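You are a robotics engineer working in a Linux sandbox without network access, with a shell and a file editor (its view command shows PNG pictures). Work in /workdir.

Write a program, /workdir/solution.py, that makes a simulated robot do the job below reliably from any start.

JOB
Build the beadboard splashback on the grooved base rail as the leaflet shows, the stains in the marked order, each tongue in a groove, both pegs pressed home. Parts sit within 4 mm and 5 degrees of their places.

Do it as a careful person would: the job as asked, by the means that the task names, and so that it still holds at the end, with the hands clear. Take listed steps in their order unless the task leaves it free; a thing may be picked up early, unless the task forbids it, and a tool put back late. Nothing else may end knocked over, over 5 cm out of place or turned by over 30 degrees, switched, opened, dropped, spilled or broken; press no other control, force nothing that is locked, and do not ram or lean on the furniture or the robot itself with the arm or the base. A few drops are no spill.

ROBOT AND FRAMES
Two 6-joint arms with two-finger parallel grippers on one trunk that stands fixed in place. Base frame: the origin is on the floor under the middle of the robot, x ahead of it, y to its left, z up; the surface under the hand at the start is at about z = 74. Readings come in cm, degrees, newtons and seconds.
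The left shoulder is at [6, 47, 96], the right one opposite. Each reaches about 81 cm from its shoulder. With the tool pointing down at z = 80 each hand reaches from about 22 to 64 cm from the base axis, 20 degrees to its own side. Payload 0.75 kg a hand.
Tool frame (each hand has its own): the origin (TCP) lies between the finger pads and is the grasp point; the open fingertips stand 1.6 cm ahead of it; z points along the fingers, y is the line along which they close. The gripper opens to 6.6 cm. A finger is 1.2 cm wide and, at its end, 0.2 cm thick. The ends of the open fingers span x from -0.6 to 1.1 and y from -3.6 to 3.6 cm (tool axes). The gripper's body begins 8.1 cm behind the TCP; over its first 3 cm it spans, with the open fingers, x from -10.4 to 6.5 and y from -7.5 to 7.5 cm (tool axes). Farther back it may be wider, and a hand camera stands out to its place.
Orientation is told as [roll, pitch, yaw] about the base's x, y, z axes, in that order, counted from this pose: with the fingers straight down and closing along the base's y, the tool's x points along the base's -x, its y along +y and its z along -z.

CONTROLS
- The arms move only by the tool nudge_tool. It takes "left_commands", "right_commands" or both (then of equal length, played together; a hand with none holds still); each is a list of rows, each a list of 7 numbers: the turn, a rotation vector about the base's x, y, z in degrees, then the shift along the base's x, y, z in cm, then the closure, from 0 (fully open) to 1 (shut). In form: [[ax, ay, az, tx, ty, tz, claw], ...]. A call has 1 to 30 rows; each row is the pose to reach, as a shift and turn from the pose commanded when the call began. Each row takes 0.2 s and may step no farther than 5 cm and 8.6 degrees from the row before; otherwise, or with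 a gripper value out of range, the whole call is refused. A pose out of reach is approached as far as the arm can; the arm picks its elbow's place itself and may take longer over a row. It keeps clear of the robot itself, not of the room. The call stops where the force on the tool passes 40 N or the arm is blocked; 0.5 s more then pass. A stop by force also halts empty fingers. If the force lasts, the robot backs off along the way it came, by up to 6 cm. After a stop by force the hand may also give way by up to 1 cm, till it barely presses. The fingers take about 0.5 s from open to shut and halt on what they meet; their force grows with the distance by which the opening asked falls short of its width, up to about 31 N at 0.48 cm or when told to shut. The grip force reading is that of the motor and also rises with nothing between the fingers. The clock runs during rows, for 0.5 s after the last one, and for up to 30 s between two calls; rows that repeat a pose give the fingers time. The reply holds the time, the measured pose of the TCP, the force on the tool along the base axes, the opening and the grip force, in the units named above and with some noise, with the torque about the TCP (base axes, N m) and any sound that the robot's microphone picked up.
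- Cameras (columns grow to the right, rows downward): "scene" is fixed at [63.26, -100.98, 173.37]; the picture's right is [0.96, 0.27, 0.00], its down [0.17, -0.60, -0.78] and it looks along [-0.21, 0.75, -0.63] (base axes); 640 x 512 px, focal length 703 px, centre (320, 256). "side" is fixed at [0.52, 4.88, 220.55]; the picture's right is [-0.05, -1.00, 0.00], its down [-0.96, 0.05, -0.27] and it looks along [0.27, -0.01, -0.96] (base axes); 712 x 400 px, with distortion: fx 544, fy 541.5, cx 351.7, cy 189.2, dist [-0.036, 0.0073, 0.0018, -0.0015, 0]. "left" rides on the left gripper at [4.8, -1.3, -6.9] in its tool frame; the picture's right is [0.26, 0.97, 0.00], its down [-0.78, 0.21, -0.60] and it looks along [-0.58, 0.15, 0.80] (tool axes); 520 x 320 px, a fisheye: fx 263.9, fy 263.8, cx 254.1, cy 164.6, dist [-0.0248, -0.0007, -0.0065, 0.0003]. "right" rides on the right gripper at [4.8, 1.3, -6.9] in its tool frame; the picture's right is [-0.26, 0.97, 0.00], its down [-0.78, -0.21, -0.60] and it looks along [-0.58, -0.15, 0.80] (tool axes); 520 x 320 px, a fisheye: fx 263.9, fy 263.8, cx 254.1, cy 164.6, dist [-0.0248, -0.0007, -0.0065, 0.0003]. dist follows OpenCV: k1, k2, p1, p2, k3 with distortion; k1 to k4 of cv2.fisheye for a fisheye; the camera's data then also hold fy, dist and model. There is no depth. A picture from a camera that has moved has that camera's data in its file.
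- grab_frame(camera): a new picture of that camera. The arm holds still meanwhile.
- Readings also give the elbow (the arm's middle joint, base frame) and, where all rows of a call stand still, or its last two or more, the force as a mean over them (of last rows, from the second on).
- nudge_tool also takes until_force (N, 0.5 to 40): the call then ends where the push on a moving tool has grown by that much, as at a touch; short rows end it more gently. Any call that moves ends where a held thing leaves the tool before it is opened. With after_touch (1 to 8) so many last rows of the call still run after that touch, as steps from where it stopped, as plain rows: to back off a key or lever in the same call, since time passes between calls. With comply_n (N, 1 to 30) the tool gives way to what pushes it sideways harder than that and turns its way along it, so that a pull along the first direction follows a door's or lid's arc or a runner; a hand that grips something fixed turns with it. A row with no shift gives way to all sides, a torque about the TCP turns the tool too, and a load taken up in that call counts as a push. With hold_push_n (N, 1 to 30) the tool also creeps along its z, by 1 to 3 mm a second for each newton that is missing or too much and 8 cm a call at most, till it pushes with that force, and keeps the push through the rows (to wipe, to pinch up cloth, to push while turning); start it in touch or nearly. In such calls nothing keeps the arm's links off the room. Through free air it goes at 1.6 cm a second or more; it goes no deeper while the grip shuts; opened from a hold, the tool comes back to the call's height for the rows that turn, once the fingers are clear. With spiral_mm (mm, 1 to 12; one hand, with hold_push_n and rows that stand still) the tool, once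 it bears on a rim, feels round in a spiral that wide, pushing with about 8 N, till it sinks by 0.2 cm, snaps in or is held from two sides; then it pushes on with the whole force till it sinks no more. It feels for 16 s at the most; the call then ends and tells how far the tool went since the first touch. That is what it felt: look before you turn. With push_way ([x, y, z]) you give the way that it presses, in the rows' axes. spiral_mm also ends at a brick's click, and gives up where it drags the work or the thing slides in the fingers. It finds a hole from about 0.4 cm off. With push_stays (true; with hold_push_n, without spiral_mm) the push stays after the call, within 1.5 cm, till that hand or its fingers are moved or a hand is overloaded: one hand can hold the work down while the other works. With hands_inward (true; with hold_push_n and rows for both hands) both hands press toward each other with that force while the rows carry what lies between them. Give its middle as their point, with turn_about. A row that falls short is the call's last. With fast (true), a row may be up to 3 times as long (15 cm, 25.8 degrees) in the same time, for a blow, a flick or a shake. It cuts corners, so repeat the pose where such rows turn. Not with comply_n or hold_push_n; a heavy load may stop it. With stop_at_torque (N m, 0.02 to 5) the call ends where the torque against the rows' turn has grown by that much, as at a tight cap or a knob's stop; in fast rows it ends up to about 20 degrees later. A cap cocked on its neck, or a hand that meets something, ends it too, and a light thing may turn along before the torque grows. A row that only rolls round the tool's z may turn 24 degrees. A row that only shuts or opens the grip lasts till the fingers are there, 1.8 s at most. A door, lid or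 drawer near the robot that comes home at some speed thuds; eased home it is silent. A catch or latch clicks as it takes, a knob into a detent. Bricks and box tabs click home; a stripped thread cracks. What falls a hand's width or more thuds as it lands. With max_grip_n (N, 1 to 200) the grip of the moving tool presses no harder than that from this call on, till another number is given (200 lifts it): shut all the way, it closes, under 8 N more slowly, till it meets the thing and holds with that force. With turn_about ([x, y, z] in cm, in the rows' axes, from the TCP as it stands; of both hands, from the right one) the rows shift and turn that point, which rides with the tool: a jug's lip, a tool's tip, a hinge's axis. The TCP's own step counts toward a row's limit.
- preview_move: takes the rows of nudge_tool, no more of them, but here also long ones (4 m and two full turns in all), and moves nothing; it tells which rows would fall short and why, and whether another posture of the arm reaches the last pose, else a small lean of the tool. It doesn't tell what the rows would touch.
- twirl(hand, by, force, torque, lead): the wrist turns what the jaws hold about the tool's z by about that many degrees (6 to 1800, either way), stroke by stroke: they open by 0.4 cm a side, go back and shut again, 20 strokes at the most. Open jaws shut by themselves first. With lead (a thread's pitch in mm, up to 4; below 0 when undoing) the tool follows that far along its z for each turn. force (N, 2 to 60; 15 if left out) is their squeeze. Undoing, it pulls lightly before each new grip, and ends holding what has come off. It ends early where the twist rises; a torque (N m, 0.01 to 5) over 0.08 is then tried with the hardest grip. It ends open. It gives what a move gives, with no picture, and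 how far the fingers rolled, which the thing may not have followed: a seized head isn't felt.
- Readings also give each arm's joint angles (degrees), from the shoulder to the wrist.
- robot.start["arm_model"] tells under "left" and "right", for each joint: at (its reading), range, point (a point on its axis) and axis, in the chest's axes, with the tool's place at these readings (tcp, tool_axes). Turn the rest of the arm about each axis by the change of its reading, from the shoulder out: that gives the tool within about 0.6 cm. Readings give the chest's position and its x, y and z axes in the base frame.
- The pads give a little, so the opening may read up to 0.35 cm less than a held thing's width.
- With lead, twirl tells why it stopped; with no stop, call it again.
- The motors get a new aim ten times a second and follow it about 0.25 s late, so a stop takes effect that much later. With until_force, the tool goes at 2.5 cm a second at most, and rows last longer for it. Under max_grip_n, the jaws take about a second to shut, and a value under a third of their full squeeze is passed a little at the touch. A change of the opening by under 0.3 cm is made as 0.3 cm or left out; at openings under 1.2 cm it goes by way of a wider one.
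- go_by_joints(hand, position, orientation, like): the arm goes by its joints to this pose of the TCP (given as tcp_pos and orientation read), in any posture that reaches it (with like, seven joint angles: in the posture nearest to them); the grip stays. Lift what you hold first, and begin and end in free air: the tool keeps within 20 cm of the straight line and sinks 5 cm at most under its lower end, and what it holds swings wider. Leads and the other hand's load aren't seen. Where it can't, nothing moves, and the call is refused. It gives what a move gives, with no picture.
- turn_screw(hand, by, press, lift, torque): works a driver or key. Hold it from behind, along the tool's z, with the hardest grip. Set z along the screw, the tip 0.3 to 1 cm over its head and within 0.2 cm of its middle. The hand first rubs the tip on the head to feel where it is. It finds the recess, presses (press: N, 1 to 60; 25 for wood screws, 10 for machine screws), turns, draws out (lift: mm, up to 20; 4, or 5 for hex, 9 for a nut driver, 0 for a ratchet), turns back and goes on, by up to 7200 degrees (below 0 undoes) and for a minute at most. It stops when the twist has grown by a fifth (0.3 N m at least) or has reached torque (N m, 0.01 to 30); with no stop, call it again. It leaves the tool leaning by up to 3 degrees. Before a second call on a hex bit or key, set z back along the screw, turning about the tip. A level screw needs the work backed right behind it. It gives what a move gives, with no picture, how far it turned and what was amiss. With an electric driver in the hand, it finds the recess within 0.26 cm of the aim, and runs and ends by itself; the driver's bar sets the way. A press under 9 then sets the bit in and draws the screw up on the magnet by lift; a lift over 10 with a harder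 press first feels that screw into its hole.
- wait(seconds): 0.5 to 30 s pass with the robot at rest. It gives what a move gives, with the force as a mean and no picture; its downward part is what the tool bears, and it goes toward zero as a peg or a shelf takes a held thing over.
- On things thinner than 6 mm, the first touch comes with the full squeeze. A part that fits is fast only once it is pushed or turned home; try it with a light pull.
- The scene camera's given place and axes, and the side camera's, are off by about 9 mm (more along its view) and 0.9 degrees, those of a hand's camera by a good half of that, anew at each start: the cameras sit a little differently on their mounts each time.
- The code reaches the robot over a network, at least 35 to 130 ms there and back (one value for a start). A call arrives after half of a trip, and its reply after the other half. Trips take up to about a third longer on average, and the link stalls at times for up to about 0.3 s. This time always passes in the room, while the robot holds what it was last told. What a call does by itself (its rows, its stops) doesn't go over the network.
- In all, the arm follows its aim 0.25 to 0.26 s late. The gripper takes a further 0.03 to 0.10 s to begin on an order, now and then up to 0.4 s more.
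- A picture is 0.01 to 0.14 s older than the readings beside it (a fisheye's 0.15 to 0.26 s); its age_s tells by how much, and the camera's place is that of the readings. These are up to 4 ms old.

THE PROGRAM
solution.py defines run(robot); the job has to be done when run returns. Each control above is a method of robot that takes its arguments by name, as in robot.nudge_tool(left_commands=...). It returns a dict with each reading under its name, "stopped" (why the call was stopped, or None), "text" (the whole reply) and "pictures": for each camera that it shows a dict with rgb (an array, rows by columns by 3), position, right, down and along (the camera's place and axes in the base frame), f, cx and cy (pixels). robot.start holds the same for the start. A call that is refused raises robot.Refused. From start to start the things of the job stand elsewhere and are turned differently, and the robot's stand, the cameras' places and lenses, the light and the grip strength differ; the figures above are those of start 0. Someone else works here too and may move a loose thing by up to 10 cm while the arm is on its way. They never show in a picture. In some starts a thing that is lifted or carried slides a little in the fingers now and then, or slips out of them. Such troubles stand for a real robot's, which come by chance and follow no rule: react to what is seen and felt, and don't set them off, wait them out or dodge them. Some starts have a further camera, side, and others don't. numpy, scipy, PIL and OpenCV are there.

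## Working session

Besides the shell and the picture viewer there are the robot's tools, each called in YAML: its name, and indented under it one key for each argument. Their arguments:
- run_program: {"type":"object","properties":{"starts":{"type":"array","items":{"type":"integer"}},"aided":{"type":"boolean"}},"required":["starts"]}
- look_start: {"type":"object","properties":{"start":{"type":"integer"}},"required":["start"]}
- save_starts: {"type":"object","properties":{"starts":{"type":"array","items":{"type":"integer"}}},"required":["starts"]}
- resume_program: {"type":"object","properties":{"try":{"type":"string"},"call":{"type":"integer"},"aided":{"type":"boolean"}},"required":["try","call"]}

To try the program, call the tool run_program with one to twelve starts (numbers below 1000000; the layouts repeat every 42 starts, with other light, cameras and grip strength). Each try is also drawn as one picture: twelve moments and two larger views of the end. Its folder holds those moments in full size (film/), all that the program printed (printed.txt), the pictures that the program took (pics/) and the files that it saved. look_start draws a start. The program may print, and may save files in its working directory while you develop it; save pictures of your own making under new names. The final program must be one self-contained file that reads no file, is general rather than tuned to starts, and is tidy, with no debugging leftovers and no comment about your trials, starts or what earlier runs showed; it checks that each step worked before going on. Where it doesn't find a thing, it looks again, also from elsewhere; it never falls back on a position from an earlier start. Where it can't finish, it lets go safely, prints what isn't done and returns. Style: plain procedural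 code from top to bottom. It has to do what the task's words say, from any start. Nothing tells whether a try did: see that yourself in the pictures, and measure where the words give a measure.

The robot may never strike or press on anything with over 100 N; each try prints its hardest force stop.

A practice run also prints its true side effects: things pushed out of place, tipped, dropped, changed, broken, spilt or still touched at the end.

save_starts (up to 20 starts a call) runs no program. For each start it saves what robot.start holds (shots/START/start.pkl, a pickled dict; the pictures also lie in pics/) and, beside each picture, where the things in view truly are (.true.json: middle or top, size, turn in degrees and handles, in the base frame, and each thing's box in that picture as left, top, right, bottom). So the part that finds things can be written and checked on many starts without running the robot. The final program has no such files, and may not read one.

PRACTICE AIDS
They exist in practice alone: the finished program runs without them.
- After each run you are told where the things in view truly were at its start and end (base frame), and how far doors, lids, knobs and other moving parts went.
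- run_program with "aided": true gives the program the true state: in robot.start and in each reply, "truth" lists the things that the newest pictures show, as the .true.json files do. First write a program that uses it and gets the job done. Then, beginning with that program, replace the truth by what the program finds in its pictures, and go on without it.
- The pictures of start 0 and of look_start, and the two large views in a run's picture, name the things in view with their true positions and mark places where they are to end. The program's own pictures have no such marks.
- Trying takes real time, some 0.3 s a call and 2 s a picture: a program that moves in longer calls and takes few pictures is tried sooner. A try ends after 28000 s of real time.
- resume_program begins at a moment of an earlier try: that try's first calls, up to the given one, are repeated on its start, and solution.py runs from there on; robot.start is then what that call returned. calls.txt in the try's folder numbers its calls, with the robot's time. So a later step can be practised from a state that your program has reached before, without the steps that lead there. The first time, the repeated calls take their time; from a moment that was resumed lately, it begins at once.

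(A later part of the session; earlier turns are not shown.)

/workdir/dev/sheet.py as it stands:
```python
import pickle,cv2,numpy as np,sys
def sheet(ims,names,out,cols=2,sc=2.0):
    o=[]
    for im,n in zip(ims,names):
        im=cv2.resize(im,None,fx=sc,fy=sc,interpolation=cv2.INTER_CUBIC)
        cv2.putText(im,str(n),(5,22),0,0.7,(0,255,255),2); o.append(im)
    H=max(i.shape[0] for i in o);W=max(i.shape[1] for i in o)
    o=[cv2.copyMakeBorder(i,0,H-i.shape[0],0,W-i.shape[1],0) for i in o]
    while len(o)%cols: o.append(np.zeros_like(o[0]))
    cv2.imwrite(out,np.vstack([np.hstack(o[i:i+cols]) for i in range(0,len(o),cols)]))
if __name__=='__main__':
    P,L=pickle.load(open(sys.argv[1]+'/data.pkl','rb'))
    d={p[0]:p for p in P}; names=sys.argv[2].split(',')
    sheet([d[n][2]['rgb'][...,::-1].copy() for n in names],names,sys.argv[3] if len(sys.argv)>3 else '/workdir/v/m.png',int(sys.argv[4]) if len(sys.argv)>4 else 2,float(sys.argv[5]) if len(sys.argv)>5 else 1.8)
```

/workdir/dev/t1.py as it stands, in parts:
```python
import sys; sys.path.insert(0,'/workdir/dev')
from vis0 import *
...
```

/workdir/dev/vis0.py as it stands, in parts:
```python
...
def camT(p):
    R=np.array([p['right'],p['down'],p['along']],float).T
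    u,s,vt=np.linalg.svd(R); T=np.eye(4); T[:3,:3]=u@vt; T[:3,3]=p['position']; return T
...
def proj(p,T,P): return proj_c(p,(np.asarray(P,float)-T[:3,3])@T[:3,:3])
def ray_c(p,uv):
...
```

View /workdir/v/m.png

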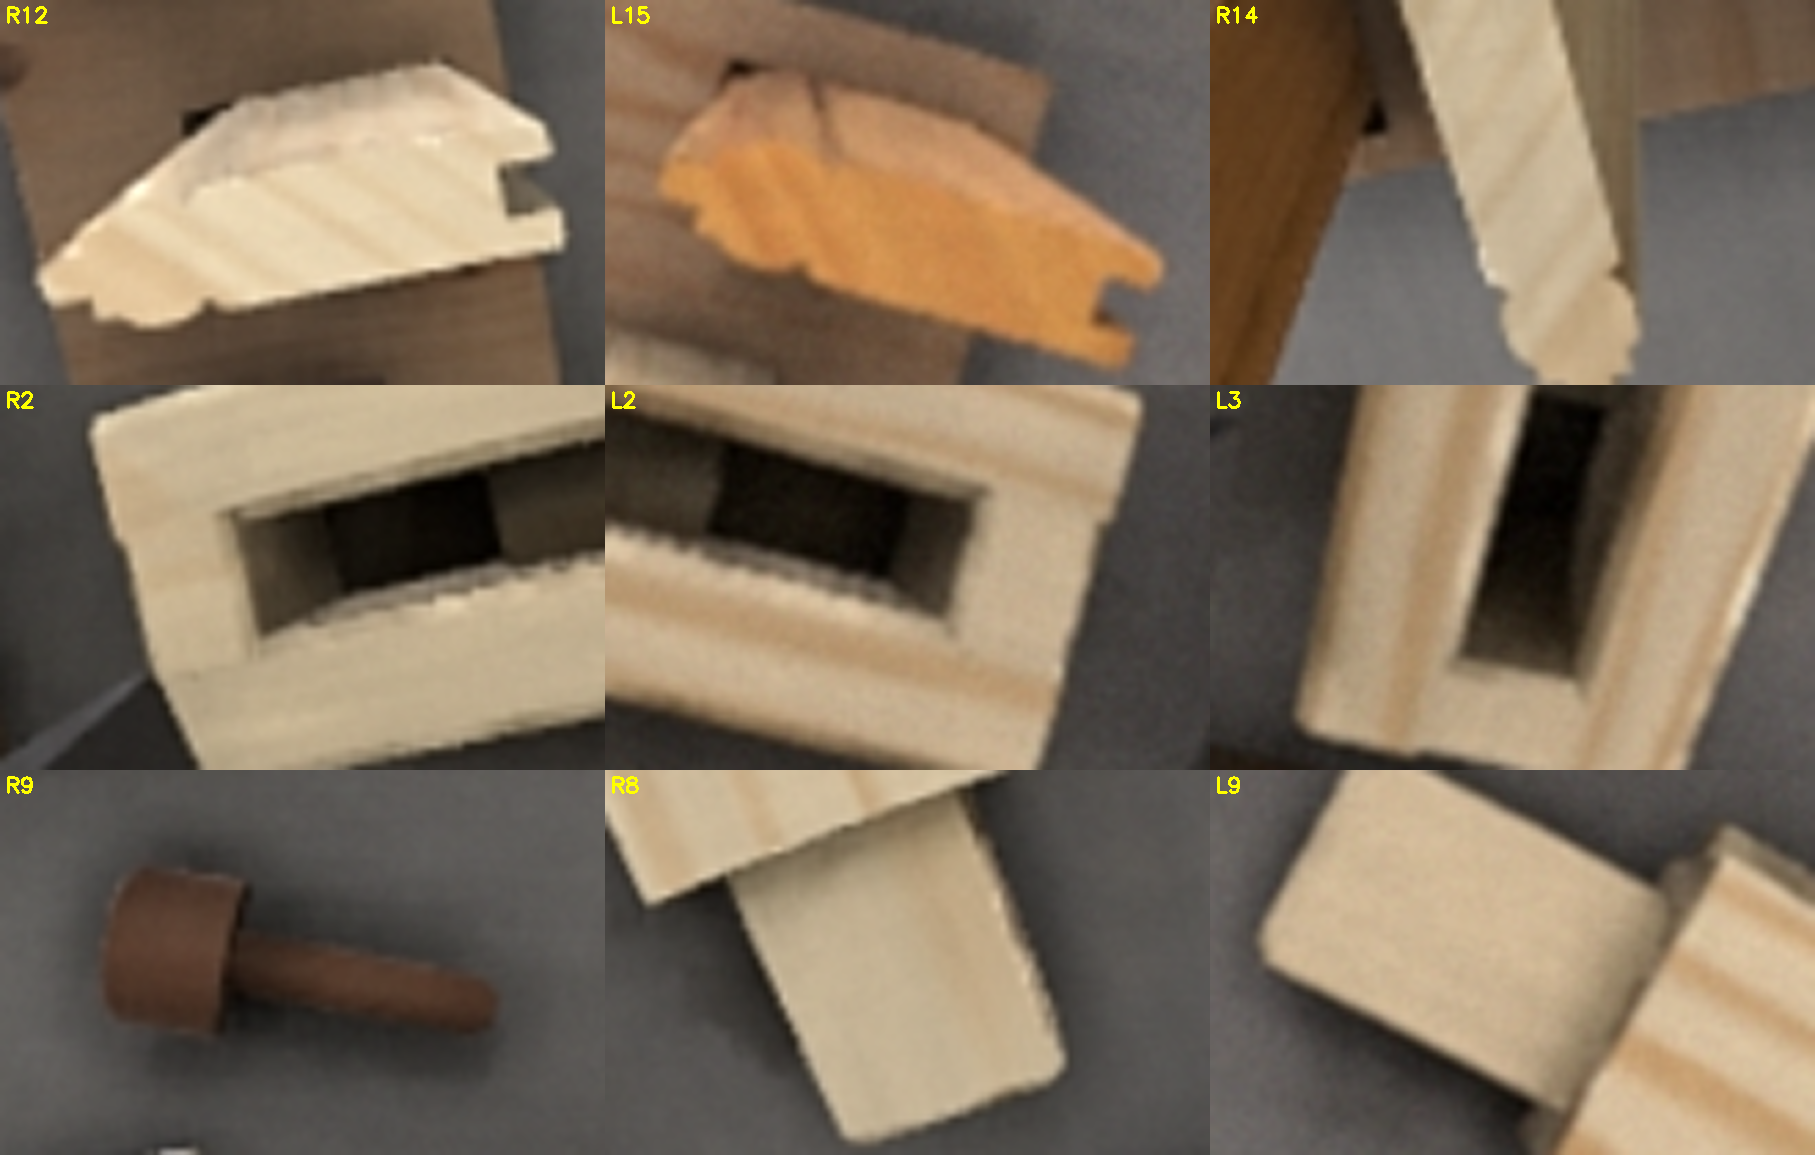

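```bash
cd /workdir; cat > dev/trk0.py <<'EOF'
import sys; sys.path.insert(0,'/workdir/dev')
from vis0 import *
from scipy.ndimage import map_coordinates
R0=np.diag([-1.,1,-1])
def ori(r,p,y): return Rot.from_euler('xyz',[r,p,y],degrees=True).as_matrix()@R0
def mk(R=None,p=(0,0,0)):
    T=np.eye(4); T[:3,3]=p
    if R is not None: T[:3,:3]=R
    return T
def Rz(a): return Rot.from_euler('z',a,degrees=True).as_matrix()
def ex(v): return mk(Rot.from_rotvec(v[3:6]).as_matrix(),v[:3])
def lg(T): return np.r_[T[:3,3],Rot.from_matrix(T[:3,:3]).as_rotvec()]
def ap(T,P): return np.asarray(P,float)@T[:3,:3].T+T[:3,3]
inv=np.linalg.inv
MOUNT={}
for h,s in (('left',-1),('right',1)):
    R=np.array([[-.26*s,.97,0],[-.78,-.21*s,-.60],[-.58,-.15*s,.80]]).T
    u,_,vt=np.linalg.svd(R); MOUNT[h]=mk(u@vt,[4.8,1.3*s,-6.9])
def box_edges(lo,hi):
    E=[]; B=np.array([lo,hi],float)
    for a in range(3):
        b,c=(a+1)%3,(a+2)%3
        for i in (0,1):
            for j in (0,1):
                p=np.zeros((4,3)); p[:2,a]=B[:,a]; p[:2,b]=B[i,b]; p[:2,c]=B[j,c]; p[2,b]=2*i-1; p[3,c]=2*j-1
                E.append(p)
    return E
def hit(o,D,boxes):
    """nearest entry parameter along rays o+t*D, and box index"""
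    best=np.full(len(D),np.inf); idx=np.full(len(D),-1)
    for k,(Ti,lo,hi) in enumerate(boxes):
        oo=Ti[:3,:3]@o+Ti[:3,3]; d=D@Ti[:3,:3].T; d=np.where(abs(d)<1e-9,1e-9,d)
        a=(lo-oo)/d; b=(hi-oo)/d
        t0=np.minimum(a,b).max(1); t1=np.maximum(a,b).min(1)
        ok=(t0<t1)&(t0>0)&(t0<best); best[ok]=t0[ok]; idx[ok]=k
    return best,idx
def finger_mask(p,h,w):
    m=np.zeros(p['rgb'].shape[:2],np.uint8)
    for s in (-1,1):
        pts=[]
        for z,xs,ys in ((2.0,(-1.1,1.2),(-.4,.7)),(-1.5,(-1.9,2.0),(-.4,1.9)),(-3.2,(-2.6,2.6),(-.5,4.2)),(-5.5,(-4,3.2),(-.5,4.5)),(-8,(-6,2),(-.5,5))):
            pts+=[(x,s*(w/2+y),z) for x in xs for y in ys]
        pts=np.array(pts); 
        for k in range(4):
            uv=proj(p,MOUNT[h],pts[4*k:4*k+8]); cv2.fillConvexPoly(m,cv2.convexHull(uv.round().astype(np.int32)),1)
    return m
def prep(p,h=None,w=6.6):
    im=p['rgb'].astype(np.float32); H,W=im.shape[:2]
    g=cv2.GaussianBlur(im,(0,0),0.6)
    L=g.mean(2); A=g[...,0]-g[...,2]
    p['F']=np.dstack([L,1.5*A,1.0*(g[...,1]-(g[...,0]+g[...,2])/2)])
    b=cv2.GaussianBlur(im,(0,0),1.0); p['warm']=(b[...,0]-b[...,2])/(b.sum(2)+40)
    ok=np.ones((H,W),np.uint8); ok[:3]=0; ok[-3:]=0; ok[:,:3]=0; ok[:,-3:]=0
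    if h:
        yy,xx=np.mgrid[:H,:W]; ok[np.hypot(xx-p['cx'],yy-p['cy'])>p['f']*0.97]=0
        ok[finger_mask(p,h,w)>0]=0
    p['ok']=ok
def samp(img,uv):
    sh=uv.shape[:-1]; m=uv.reshape(-1,1,2).astype(np.float32)
    if img.ndim==2: return map_coordinates(img,[m[:,0,1],m[:,0,0]],order=1,mode='nearest').reshape(sh)
    return np.stack([samp(img[...,k],uv) for k in range(img.shape[2])],-1)
def visible(p,T,E,boxes,sp=0.5,crease=False):
    """E: N x4x3 world edges. returns edge idx, fraction, outward normal sign etc"""
    o=T[:3,3]; ln=np.linalg.norm(E[:,1]-E[:,0],axis=1); n=np.maximum(1,(ln/sp).astype(int))
    ei=np.repeat(np.arange(len(E)),n); fr=np.concatenate([(np.arange(k)+.5)/k for k in n])
    P=E[ei,0]+(E[ei,1]-E[ei,0])*fr[:,None]; V=o-P; dist=np.linalg.norm(V,axis=1); V/=dist[:,None]
    f1=(V*E[ei,2]).sum(1); f2=(V*E[ei,3]).sum(1)
    sil=(f1>0)!=(f2>0)
    k=(sil|(crease&(f1>0)&(f2>0)))
    uv=proj(p,T,P); H,W=p['ok'].shape
    k&=(uv[:,0]>0)&(uv[:,0]<W-1)&(uv[:,1]>0)&(uv[:,1]<H-1)&(((P-o)@T[:3,2])>1)
    k[k]&=p['ok'][uv[k,1].round().astype(int),uv[k,0].round().astype(int)]>0
    ei,fr,P,uv,dist,sil=ei[k],fr[k],P[k],uv[k],dist[k],sil[k]
    out=E[ei,2]+E[ei,3]; out/=np.linalg.norm(out,axis=1)[:,None]
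    t,_=hit(o,P+0.06*out-o,boxes); k=t>1-0.02/dist
    tg=proj(p,T,P+0.05*(E[ei,1]-E[ei,0])/ln[ei,None])-uv; tl=np.linalg.norm(tg,axis=1); k&=tl*dist/p['f']/0.05>0.15
    nn=np.c_[-tg[:,1],tg[:,0]]/tl[:,None]
    nn*=np.sign(((proj(p,T,P+0.05*out)-uv)*nn).sum(1))[:,None]
    ei,fr,P,uv,nn,sil=ei[k],fr[k],P[k],uv[k],nn[k],sil[k]
    _,bg=hit(o,ray_c(p,uv+2.5*nn)@T[:3,:3].T,boxes)
    return ei,fr,P,uv,nn,sil,bg
def search(p,uv,nn,rng,pol):
    s=np.arange(-rng-1,rng+1.01,0.5); tg=np.c_[-nn[:,1],nn[:,0]]
    pts=uv[:,None]+s[None,:,None]*nn[:,None]
    F=sum(samp(p['F'],pts+k*tg[:,None]) for k in(-1,0,1))/3
    G=F[:,:-2]-F[:,2:]; m=np.linalg.norm(G,axis=2); s=s[1:-1]
    good=(G[...,1]>0.5)|(~pol[:,None])
    pk=np.zeros_like(m,bool); pk[:,1:-1]=(m[:,1:-1]>=m[:,:-2])&(m[:,1:-1]>m[:,2:])
    sc=np.where(pk&good,m*np.exp(-.5*(s/(rng*0.9))**2),0); j=sc.argmax(1).clip(1,len(s)-2); i=np.arange(len(j))
    a,b,c=m[i,j-1],m[i,j],m[i,j+1]
    off=s[j]+0.5*0.5*(a-c)/np.minimum(a-2*b+c,-1e-6)
    return off,np.where(sc[i,j]>0,b,0)
def coarse(p,T,E,boxes):
    ei,fr,P,uv,nn,sil,bg=visible(p,T,E,boxes,0.8); k=sil&(bg<0); P=P[k]; nn=nn[k]
    W=cv2.GaussianBlur(np.clip(p['warm'],0.02,0.09),(0,0),1.5); okf=p['ok'].astype(np.float32)
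    best=np.zeros(6)
    def sc(v):
        u=proj(p,T@ex(v),P); return ((samp(W,u-3*nn)-samp(W,u+3*nn))*samp(okf,u)).sum()
    from scipy.optimize import minimize
    c=[(sc(v),v) for v in [np.r_[0,0,0,np.radians([a,b,g])] for a in np.arange(-6,6.1,1) for b in np.arange(-6,6.1,1) for g in (-3,0,3)]]
    c.sort(key=lambda x:-x[0]); sg=np.r_[.5,.5,.5,.02,.02,.02]
    rs=[minimize(lambda x:-sc(x*sg)+0.01*(x[:3]**2).sum(),v/sg,method='Nelder-Mead',options=dict(initial_simplex=v/sg+np.vstack([np.zeros(6),np.eye(6)*.7]),maxfev=250)) for _,v in c[:3]]
    r=min(rs,key=lambda r:r.fun)
    return T@ex(r.x*sg)
def draw(p,T,E,boxes,sc=2,crease=True):
    im=cv2.resize(p['rgb'][...,::-1],None,fx=sc,fy=sc,interpolation=cv2.INTER_CUBIC)
    ei,fr,P,uv,nn,sil,bg=visible(p,T,E,boxes,0.3,crease)
    for u,s in zip(uv,sil): cv2.circle(im,tuple(int(x) for x in ((u+.5)*sc-.5)*16),12,(0,255,0) if s else (255,0,0),-1,cv2.LINE_AA,4)
    return im
EOF
cat > dev/ba1.py <<'EOF'
from trk0 import *
import pickle
from scipy.optimize import least_squares
from scipy.sparse import lil_matrix
from sheet import sheet
P,L=pickle.load(open('/workdir/runs/005_start0/data.pkl','rb'))
P=[q for q in P if q[0] not in('L18','L20','L21','L22')]
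par=dict(rx=49.5,ry=0,rl=26.5,rw=2.1,rh=78.3,gw=.65,gl=25.2,kx0=27,kx1=55,ky0=29.8,ky1=38.8,kh=77,my0=-41.2,my1=-32.2,
  capx=37.5,capy=-1,capa=0,p1x=29.9,p1y=18.7,p1a=170,p2x=29.2,p2y=-17,p2a=-4,pt=3.4,ps=.9,tw=1.25,tt=.6,sw=1.3,st=.6,bx=28,by=0.5,ba=0,bl=4.3,bw=1.5,bh=76.6,bias=0)
names=list(par)
BOARDS=[(29.8+5.6*i,y) for i in range(5) for y in (35.5-2.4*(i%2),-35.5-2.4*(i%2))]
def model(v):
    q=dict(zip(names,v)); g=type('o',(),q); objs=[]
    objs.append((mk(None,[g.rx,g.ry,0]),[((-g.rw,-g.rl,74),(g.rw,g.rl,g.rh))]))
    objs.append((mk(),[((g.kx0,g.ky0,74),(g.kx1,g.ky1,g.kh)),((g.kx0,g.my0,74),(g.kx1,g.my1,g.kh))]))
    for x,y in BOARDS: objs.append((mk(Rz(-90),[x,y,74.5]),[((-2.4,-.6,0),(1.7,.6,16)),((1.7,-.19,0),(2.4,.19,16))]))
    objs.append((mk(Rz(g.capa),[g.capx,g.capy,74]),[((-1.8,-26.5,0),(1.8,26.5,2.2))]))
    for x,y,a,tg in ((g.p1x,g.p1y,g.p1a,1),(g.p2x,g.p2y,g.p2a,0)):
        R=Rz(a)@np.array([[1,0,0],[0,0,-1],[0,1,0.]]); c=-.2*tg
        b=[((c-1.8,-1.3,-8.85+g.pt),(c+1.8,1.3,8.85-g.ps)),((c-g.tw,-g.tt,-8.85),(c+g.tw,g.tt,-8.85+g.pt)),((c-g.sw,-g.st,8.85-g.ps),(c+g.sw,g.st,8.85))]
        if tg: b.append(((1.6,-.19,-8.85+g.pt),(2.0,.19,8.85-g.ps)))
        objs.append((mk(R,[x,y,75.3]),b))
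    objs.append((mk(Rz(g.ba),[g.bx,g.by,0]),[((-g.bw,-g.bl,74),(g.bw,g.bl,g.bh))]))
    E=[];B=[]
    for T,bs in objs:
        for lo,hi in bs:
            e=np.array(box_edges(lo,hi)); e[:,:2]=ap(T,e[:,:2]); e[:,2:]=e[:,2:]@T[:3,:3].T; E.append(e); B.append((inv(T),np.array(lo),np.array(hi)))
    return np.concatenate(E),B
if __name__=='__main__':
  v=np.array(list(par.values()),float)
  E,B=model(v); Ts=[]
  for n,h,p,r,_ in P:
    prep(p,h); Ts.append(coarse(p,camT(p),E,B)); print(n,(lg(inv(camT(p))@Ts[-1])*[1,1,1,57.3,57.3,57.3]).round(2))
  pickle.dump((v,Ts),open('/workdir/dev/ba1_init.pkl','wb'))
  sheet([draw(q[2],T,E,B,1) for q,T in zip(P,Ts)][:20],[q[0] for q in P],'/workdir/v/m.png',4,1)
EOF
cd dev; time python3 ba1.py
```

```text
L0 [ 0.96  0.38 -0.54  3.25  1.18 -2.31]
L1 [-0.09 -0.12 -0.02  1.64  3.65 -1.98]
L2 [-0.08 -0.29  0.56  1.51  3.14 -1.3 ]
L3 [-0.84 -0.38  0.17 -1.14  4.84  0.14]
L4 [ 0.5  -0.24 -0.26  0.9  -1.75 -3.93]
L5 [-0.27  0.02  0.02  2.21  5.79 -1.15]
L6 [-1.01 -1.29  0.03 -1.9   4.67 -1.29]
L7 [-0.17  0.09 -0.09  2.09  4.02 -1.33]
L8 [-0.04  0.13 -0.49  2.29  2.92 -2.27]
L9 [-0.   -0.15 -0.37  1.24  3.4  -1.1 ]
L10 [-0.23 -0.42 -0.11  0.68  2.17 -2.7 ]
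L11 [-0.24  0.16 -0.31  1.59  3.63 -0.92]
L12 [-0.62 -0.07 -0.63  2.05  3.49 -0.7 ]
L13 [-0.76  0.51 -0.97  3.73  4.28 -1.91]
L14 [ 0.74  0.31 -0.49  3.45  1.66 -1.91]
L15 [-0.04  0.07 -0.1   3.26  1.1  -2.27]
L16 [ 0.41  0.06 -0.28  3.33 -0.17 -1.76]
L17 [-0.6  -0.14 -0.04  1.23  4.23 -0.31]
L19 [ 0.74  0.21 -0.49  3.39  1.27 -2.2 ]
R0 [-0.5   0.53 -0.81  1.38  2.79 -0.91]
R1 [ 0.08  0.13 -0.27 -0.02  0.9  -0.59]
R2 [ 0.04 -0.02  0.28  0.27  0.9  -1.8 ]
R3 [ 0.82  0.08 -0.22  0.01 -0.76 -2.9 ]
R4 [-0.3  -0.24 -0.35 -0.95  0.51 -0.74]
R5 [ 0.18  0.03 -0.64  0.09  1.09 -1.35]
R6 [ 0.24 -0.05 -0.88 -0.05  0.73  0.76]
R7 [ 0.29 -0.22 -0.58 -0.88  0.94 -1.24]
R8 [ 0.22 -0.05 -0.77 -0.26  1.35 -0.51]
R9 [-0.14 -0.14 -0.79 -1.01  1.8  -1.37]
R10 [-0.29 -0.06 -0.7   0.2   2.53 -1.04]
R11 [ 0.51  0.67 -0.16  2.42  1.84 -0.93]
R12 [ 0.35  0.21 -0.58  0.89  2.04 -1.21]
R13 [-0.01 -0.22 -0.48 -1.7   2.11 -0.82]
R14 [ 0.47 -0.06 -0.66  0.45 -0.13 -2.15]
real	0m8.688s
user	0m8.341s
sys	0m0.426s
```

View /workdir/v/m.png

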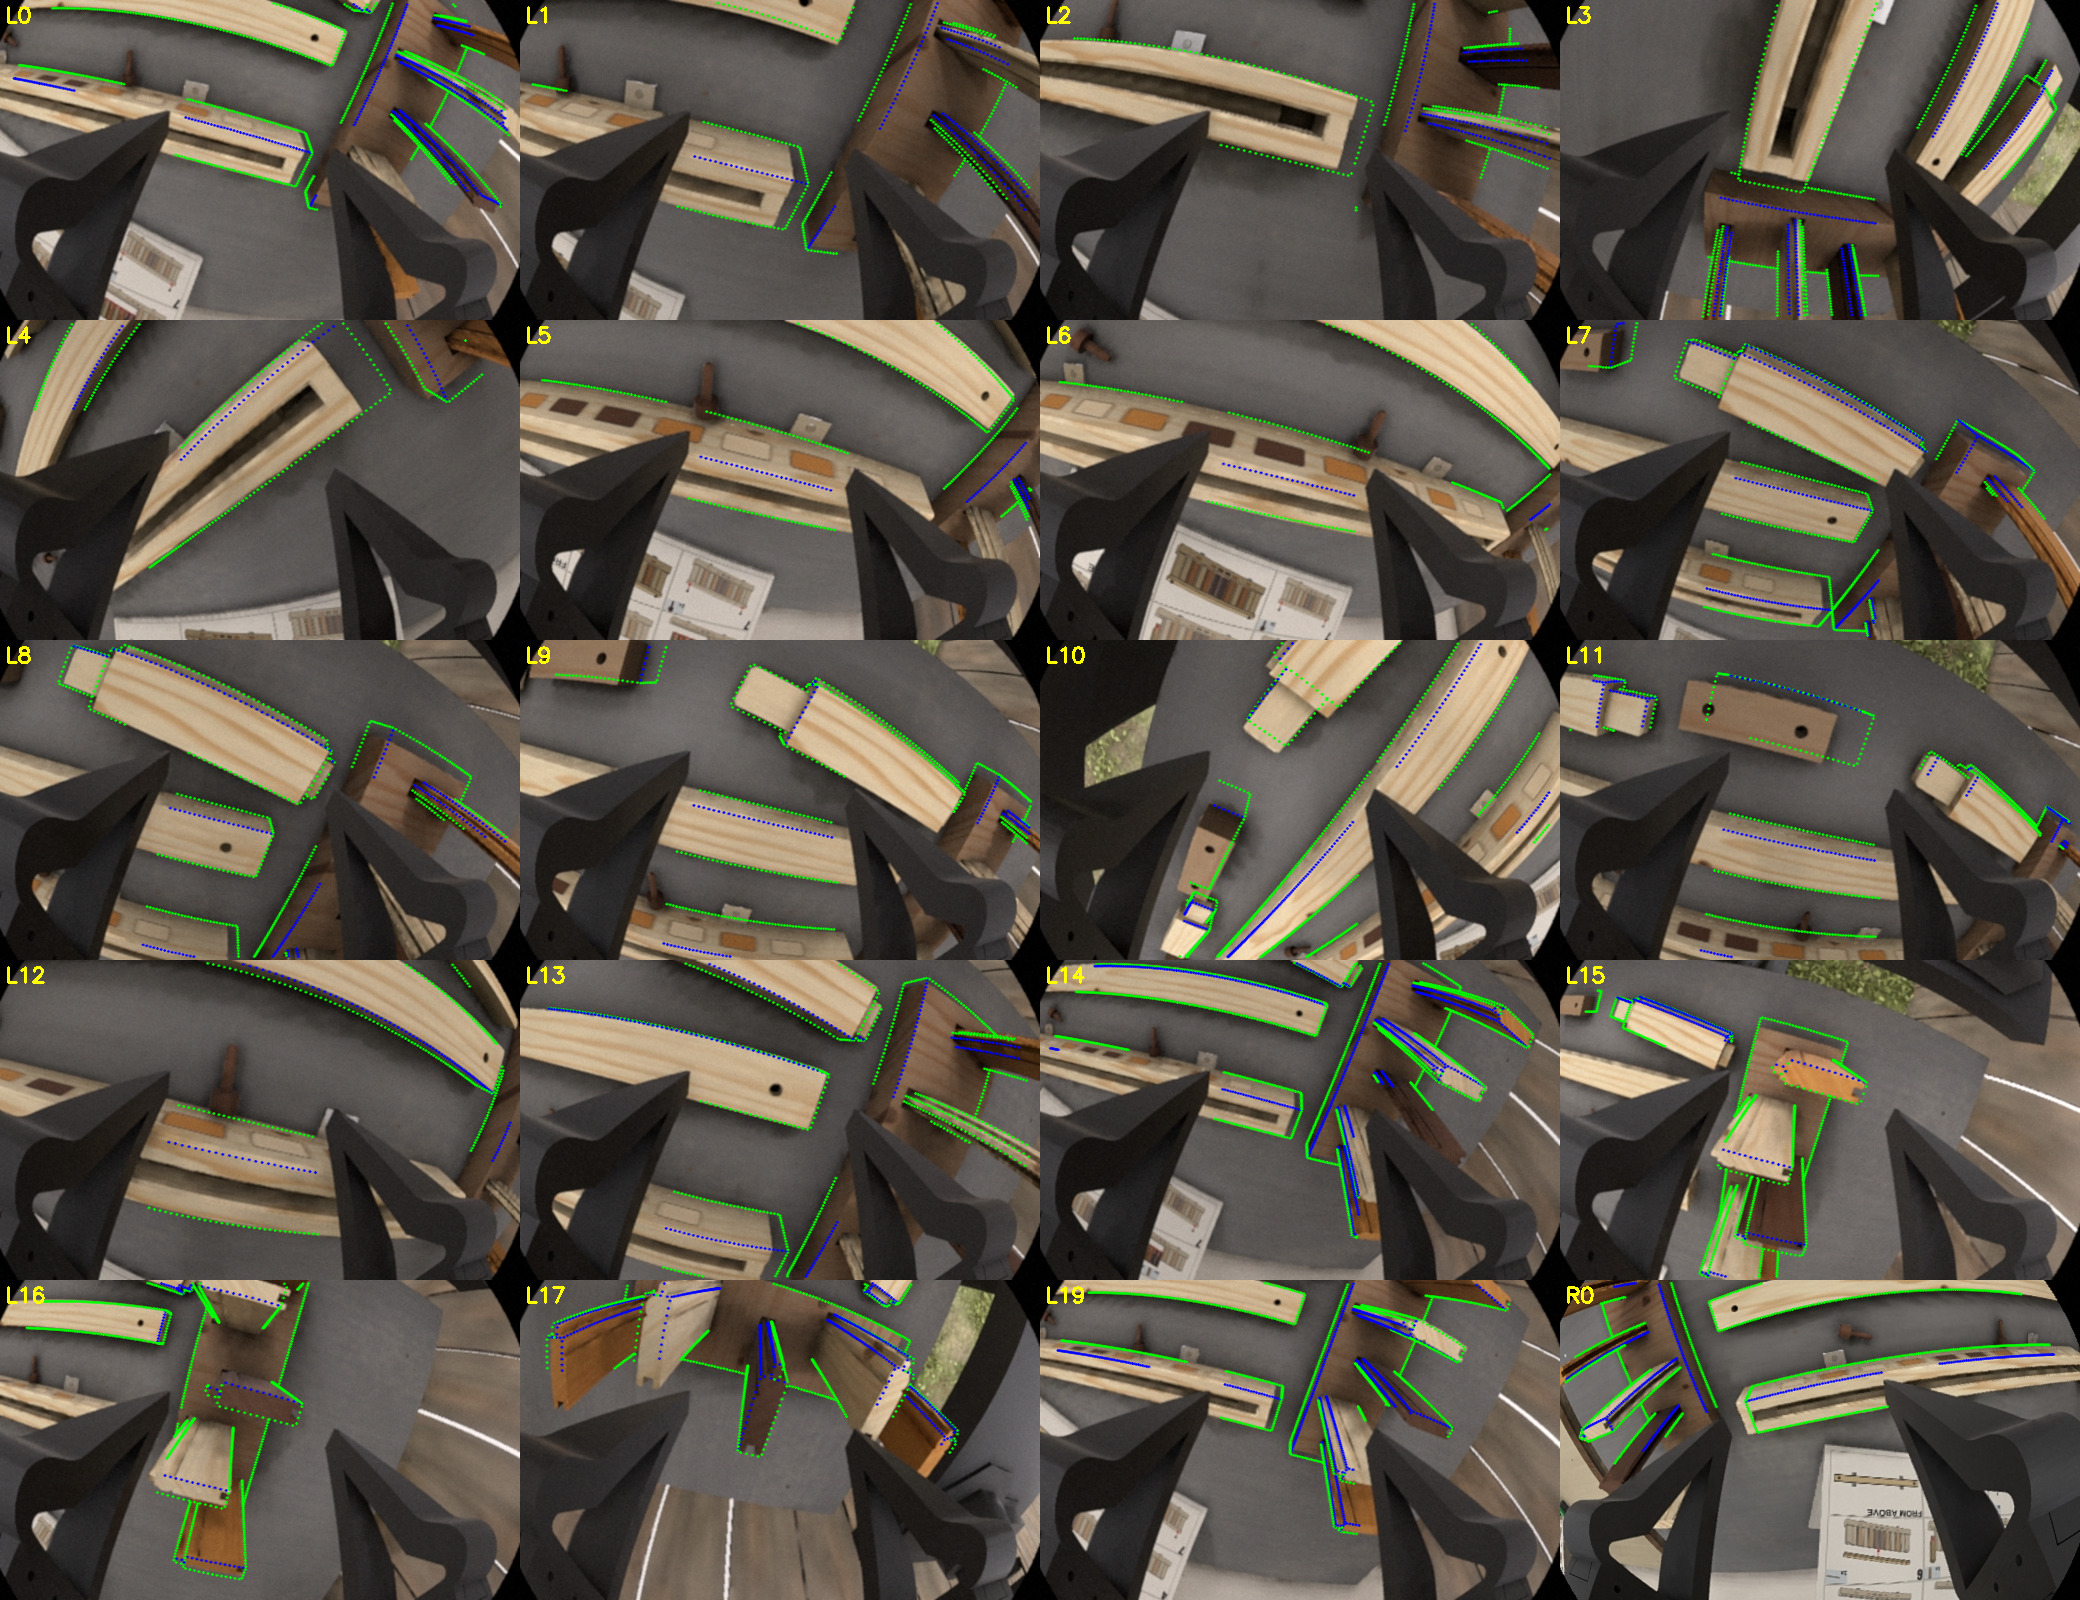

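```bash
cd /workdir/dev; cat > ba2.py <<'EOF'
from ba1 import *
par.update(ry=-1,ky0=30.3,ky1=38.5,kx0=27.4,kx1=54.6,my0=-40.8,my1=-32.6,by=-1,bx=28,bl=4.0)
v0=np.array(list(par.values()),float); v=v0.copy()
sig=np.array([{'capx':.04,'capy':.04,'capa':.3,'p1x':.04,'p1y':.04,'p2x':.04,'p2y':.04,'p1a':.3,'p2a':.3,'ba':2}.get(n,.5) for n in names])
E,B=model(v); Ts=[]
for n,h,p,r,_ in P:
    prep(p,h); Ts.append(coarse(p,camT(p),E,B))
for it,rng in enumerate((7,6,4,3,2,2,2)):
    E,B=model(v); dE=[]
    for k in range(len(v)):
        w=v.copy(); w[k]+=1e-3; dE.append((model(w)[0]-E)/1e-3)
    dE=np.array(dE); obs=[]
    for q,T in zip(P,Ts):
        p=q[2]; ei,fr,X,uv,nn,sil,bg=visible(p,T,E,B,0.3)
        off,m=search(p,uv,nn,rng,bg<0); k=(m>7)&((bg<0)|(m>15))
        obs.append((ei[k],fr[k],(uv+off[:,None]*nn)[k],nn[k],m[k]))
    nv=len(v); N=nv+6*len(P)
    for gi in range(6):
        E,B=model(v); H=np.zeros((N,N)); g=np.zeros(N); allr=[]
        for i,(q,T,(ei,fr,tg,nn,m)) in enumerate(zip(P,Ts,obs)):
            p=q[2]; X=E[ei,0]+(E[ei,1]-E[ei,0])*fr[:,None]; uv=proj(p,T,X); r=((uv-tg)*nn).sum(1)+v[-1]
            JX=np.stack([((proj(p,T,X+1e-3*e)-uv)*nn).sum(1)/1e-3 for e in np.eye(3)],1)
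            Jv=np.einsum('nk,vnk->nv',JX,dE[:,ei,0]+(dE[:,ei,1]-dE[:,ei,0])*fr[None,:,None]); Jv[:,-1]=1
            Jc=np.stack([((proj(p,T@ex(1e-4*e),X)-uv)*nn).sum(1)/1e-4 for e in np.eye(6)],1)
            J=np.c_[Jv,Jc]; w=1/(1+(r/(0.25*rng))**2)**2/0.5**2*np.minimum(m/25,1)
            ix=np.r_[np.arange(nv),nv+6*i+np.arange(6)]
            H[np.ix_(ix,ix)]+=J.T@(J*w[:,None]); g[ix]+=J.T@(w*r); allr.append(r)
            e=lg(inv(camT(p))@T); s=np.r_[.5,.5,.5,.05,.05,.05]; H[ix[nv:],ix[nv:]]+=1/s**2; g[ix[nv:]]+=e/s**2
        H[np.arange(nv),np.arange(nv)]+=1/sig**2*10; g[:nv]+=(v-v0)/sig**2*10
        d=-np.linalg.solve(H,g); v=v+d[:nv]; Ts=[T@ex(d[nv+6*i:nv+6*i+6]) for i,T in enumerate(Ts)]
    print(rng,np.median(abs(np.concatenate(allr))),len(np.concatenate(allr)))
print({n:round(float(x),2) for n,x in zip(names,v)})
C=np.linalg.inv(H)
for i,(q,T,r) in enumerate(zip(P,Ts,allr)):
    h=q[1]; Tt=camT(q[2])@inv(MOUNT[h]); Tr=T@inv(MOUNT[h]); e=np.r_[Tr[:3,3]-Tt[:3,3],Rot.from_matrix(Tr[:3,:3]@Tt[:3,:3].T).as_rotvec(degrees=True)]
    print(q[0],'cam',(lg(inv(camT(q[2]))@T)*[1,1,1,57.3,57.3,57.3]).round(2),'tcp world',e.round(2),len(r),np.median(abs(r)).round(2),(np.sqrt(np.diag(C)[nv+6*i:nv+6*i+6])*[1,1,1,57,57,57]).max().round(2))
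pickle.dump((v,Ts),open('/workdir/dev/ba2.pkl','wb'))
E,B=model(v)
sel=[i for i,q in enumerate(P) if q[0] in('L1','L3','L9','L15','R2','R12')]
sheet([draw(P[i][2],Ts[i],E,B,2) for i in sel],[P[i][0] for i in sel],'/workdir/v/m.png',2,1)
EOF
time python3 ba2.py
```

```text
7 0.25785458885626966 16356
6 0.2362210919323378 16910
4 0.2089255271700316 16586
3 0.19153820891900525 16096
2 0.17528256769139758 15766
2 0.17197831439194433 15773
2 0.17077876824241744 15710
{'rx': 49.47, 'ry': -0.99, 'rl': 26.52, 'rw': 2.18, 'rh': 78.3, 'gw': 0.65, 'gl': 25.2, 'kx0': 27.8, 'kx1': 54.2, 'ky0': 30.28, 'ky1': 38.94, 'kh': 76.96, 'my0': -41.29, 'my1': -32.08, 'capx': 37.5, 'capy': -0.98, 'capa': -0.01, 'p1x': 29.91, 'p1y': 18.74, 'p1a': 169.66, 'p2x': 29.23, 'p2y': -16.98, 'p2a': -4.26, 'pt': 3.48, 'ps': 1.01, 'tw': 1.23, 'tt': 0.48, 'sw': 1.2, 'st': 0.59, 'bx': 28.51, 'by': -0.98, 'ba': -0.04, 'bl': 4.19, 'bw': 1.4, 'bh': 76.81, 'bias': -0.13}
L0 cam [ 0.23  0.38 -0.46  3.29  2.42 -1.72] tcp world [-0.52  0.46  0.32  0.03  3.42  2.81] 579 0.15 0.06
L1 cam [ 0.14  0.36 -0.49  3.46  2.54 -2.16] tcp world [-0.55  0.38  0.33 -0.11  3.51  3.29] 220 0.14 0.11
L2 cam [ 0.04  0.24 -0.46  2.87  1.41 -1.5 ] tcp world [-0.36  0.12  0.42  0.26  2.83  2.1 ] 212 0.13 0.1
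L3 cam [-0.76 -0.28 -0.27 -0.63  4.56 -0.26] tcp world [ 0.16 -0.3   0.13 -0.28  3.54  2.95] 426 0.21 0.06
L4 cam [ 0.64 -0.16 -0.86  2.13 -0.02 -4.23] tcp world [-0.18  1.07  0.43 -0.22  3.27  3.42] 201 0.18 0.27
L5 cam [ 0.98  0.19  0.06  2.22  4.08 -0.93] tcp world [-0.46  1.5  -0.24  1.12  2.85  3.62] 246 0.1 0.14
L6 cam [ 0.84  0.34  0.17  2.53  3.7  -1.06] tcp world [-0.27  1.35 -0.21  0.76  3.05  3.37] 253 0.08 0.13
L7 cam [ 0.07  0.46 -0.37  3.02  3.48 -1.74] tcp world [-0.38  0.49  0.33  0.91  3.38  3.47] 421 0.23 0.08
L8 cam [ 0.15  0.43 -0.62  3.39  2.32 -2.35] tcp world [-0.47  0.35  0.57  0.17  3.4   3.29] 331 0.22 0.12
L9 cam [ 0.15  0.53 -0.58  3.28  3.02 -1.53] tcp world [-0.38  0.48  0.59  1.1   3.57  2.87] 379 0.21 0.07
L10 cam [ 0.84 -0.58 -0.78  1.94 -0.03 -4.34] tcp world [0.26 1.4  0.12 0.68 3.18 3.46] 483 0.24 0.09
L11 cam [ 0.19  0.67 -0.49  2.95  3.15 -1.03] tcp world [-0.19  0.6   0.6   1.52  3.34  2.49] 381 0.17 0.07
L12 cam [ 0.05  0.63 -0.52  3.98  2.51 -1.1 ] tcp world [-0.31  0.32  0.53  0.7   4.2   2.29] 191 0.14 0.32
L13 cam [ 0.01  0.42 -0.72  3.48  2.15 -2.08] tcp world [-0.43  0.17  0.68  0.36  3.5   2.95] 395 0.18 0.07
L14 cam [ 0.29  0.3  -0.39  3.49  2.34 -1.73] tcp world [-0.58  0.5   0.19 -0.11  3.61  2.76] 822 0.18 0.05
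L15 cam [-0.08  0.19 -0.78  3.32  1.39 -2.29] tcp world [-0.59 -0.07  0.63 -0.37  3.17  2.83] 477 0.19 0.05
L16 cam [ 0.01  0.19 -0.72  3.48  1.12 -2.11] tcp world [-0.6  -0.02  0.58 -0.54  3.27  2.62] 462 0.21 0.05
L17 cam [-0.72 -0.31 -0.42  0.29  4.65 -0.4 ] tcp world [ 0.18 -0.53  0.15 -1.2   3.3   3.09] 331 0.27 0.06
L19 cam [ 0.25  0.35 -0.47  3.65  1.99 -1.85] tcp world [-0.57  0.4   0.29 -0.43  3.63  2.71] 673 0.18 0.05
R0 cam [ 0.04  0.22 -0.71  0.96  2.01 -1.47] tcp world [-0.27  0.42  0.62  0.95  0.75  2.37] 712 0.14 0.05
R1 cam [ 0.18  0.44 -0.71  1.18  1.62 -0.84] tcp world [-0.11  0.46  0.74  1.07  0.93  1.65] 257 0.14 0.08
R2 cam [ 0.13  0.24 -0.7   0.64  2.23 -1.58] tcp world [0.05 0.52 0.68 1.81 0.4  2.09] 232 0.12 0.14
R3 cam [ 0.56  0.07 -0.71  0.37  0.05 -2.41] tcp world [0.65 0.26 0.58 0.72 1.27 1.95] 462 0.19 0.06
R4 cam [ 0.18  0.35 -0.54  1.21  0.67 -1.12] tcp world [-0.25  0.32  0.49 -0.17  1.21  1.3 ] 263 0.07 0.12
R5 cam [ 0.23  0.35 -0.69  0.84  1.   -0.9 ] tcp world [-0.14  0.42  0.7   0.46  0.72  1.33] 543 0.17 0.05
R6 cam [ 0.21  0.29 -0.76  0.89  1.54 -0.78] tcp world [-0.09  0.51  0.74  1.22  0.67  1.35] 398 0.19 0.05
R7 cam [ 0.21  0.4  -0.77  1.01  1.45 -1.03] tcp world [-0.    0.48  0.78  1.08  0.83  1.52] 391 0.17 0.06
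R8 cam [-0.02  0.15 -0.76 -0.03  1.98 -0.06] tcp world [-0.38 -0.19  0.7   0.67  1.39  1.24] 684 0.25 0.04
R9 cam [ 0.28  0.46 -0.82  1.01  1.55 -1.42] tcp world [0.05 0.55 0.85 1.   0.87 1.92] 238 0.08 0.21
R10 cam [ 0.15  0.28 -0.72  0.92  1.87 -1.08] tcp world [-0.21  0.49  0.67  1.07  0.68  1.98] 787 0.13 0.05
R11 cam [ 0.25  0.18 -0.76  0.56  2.41 -1.  ] tcp world [-0.02  0.68  0.71  1.98  0.17  1.78] 683 0.2 0.04
R12 cam [ 0.17  0.18 -0.72  0.54  2.5  -1.08] tcp world [-0.04  0.61  0.67  2.01  0.2   1.9 ] 602 0.18 0.04
R13 cam [ 0.05 -0.1  -0.62 -1.59  1.92 -0.82] tcp world [-0.39 -0.17  0.58  1.8   0.6   1.81] 1511 0.17 0.02
R14 cam [ 0.38 -0.03 -0.94  0.75  0.48 -2.62] tcp world [0.61 0.53 0.67 1.04 0.93 2.39] 464 0.58 0.06
real	0m18.630s
user	0m22.210s
sys	0m0.414s
```

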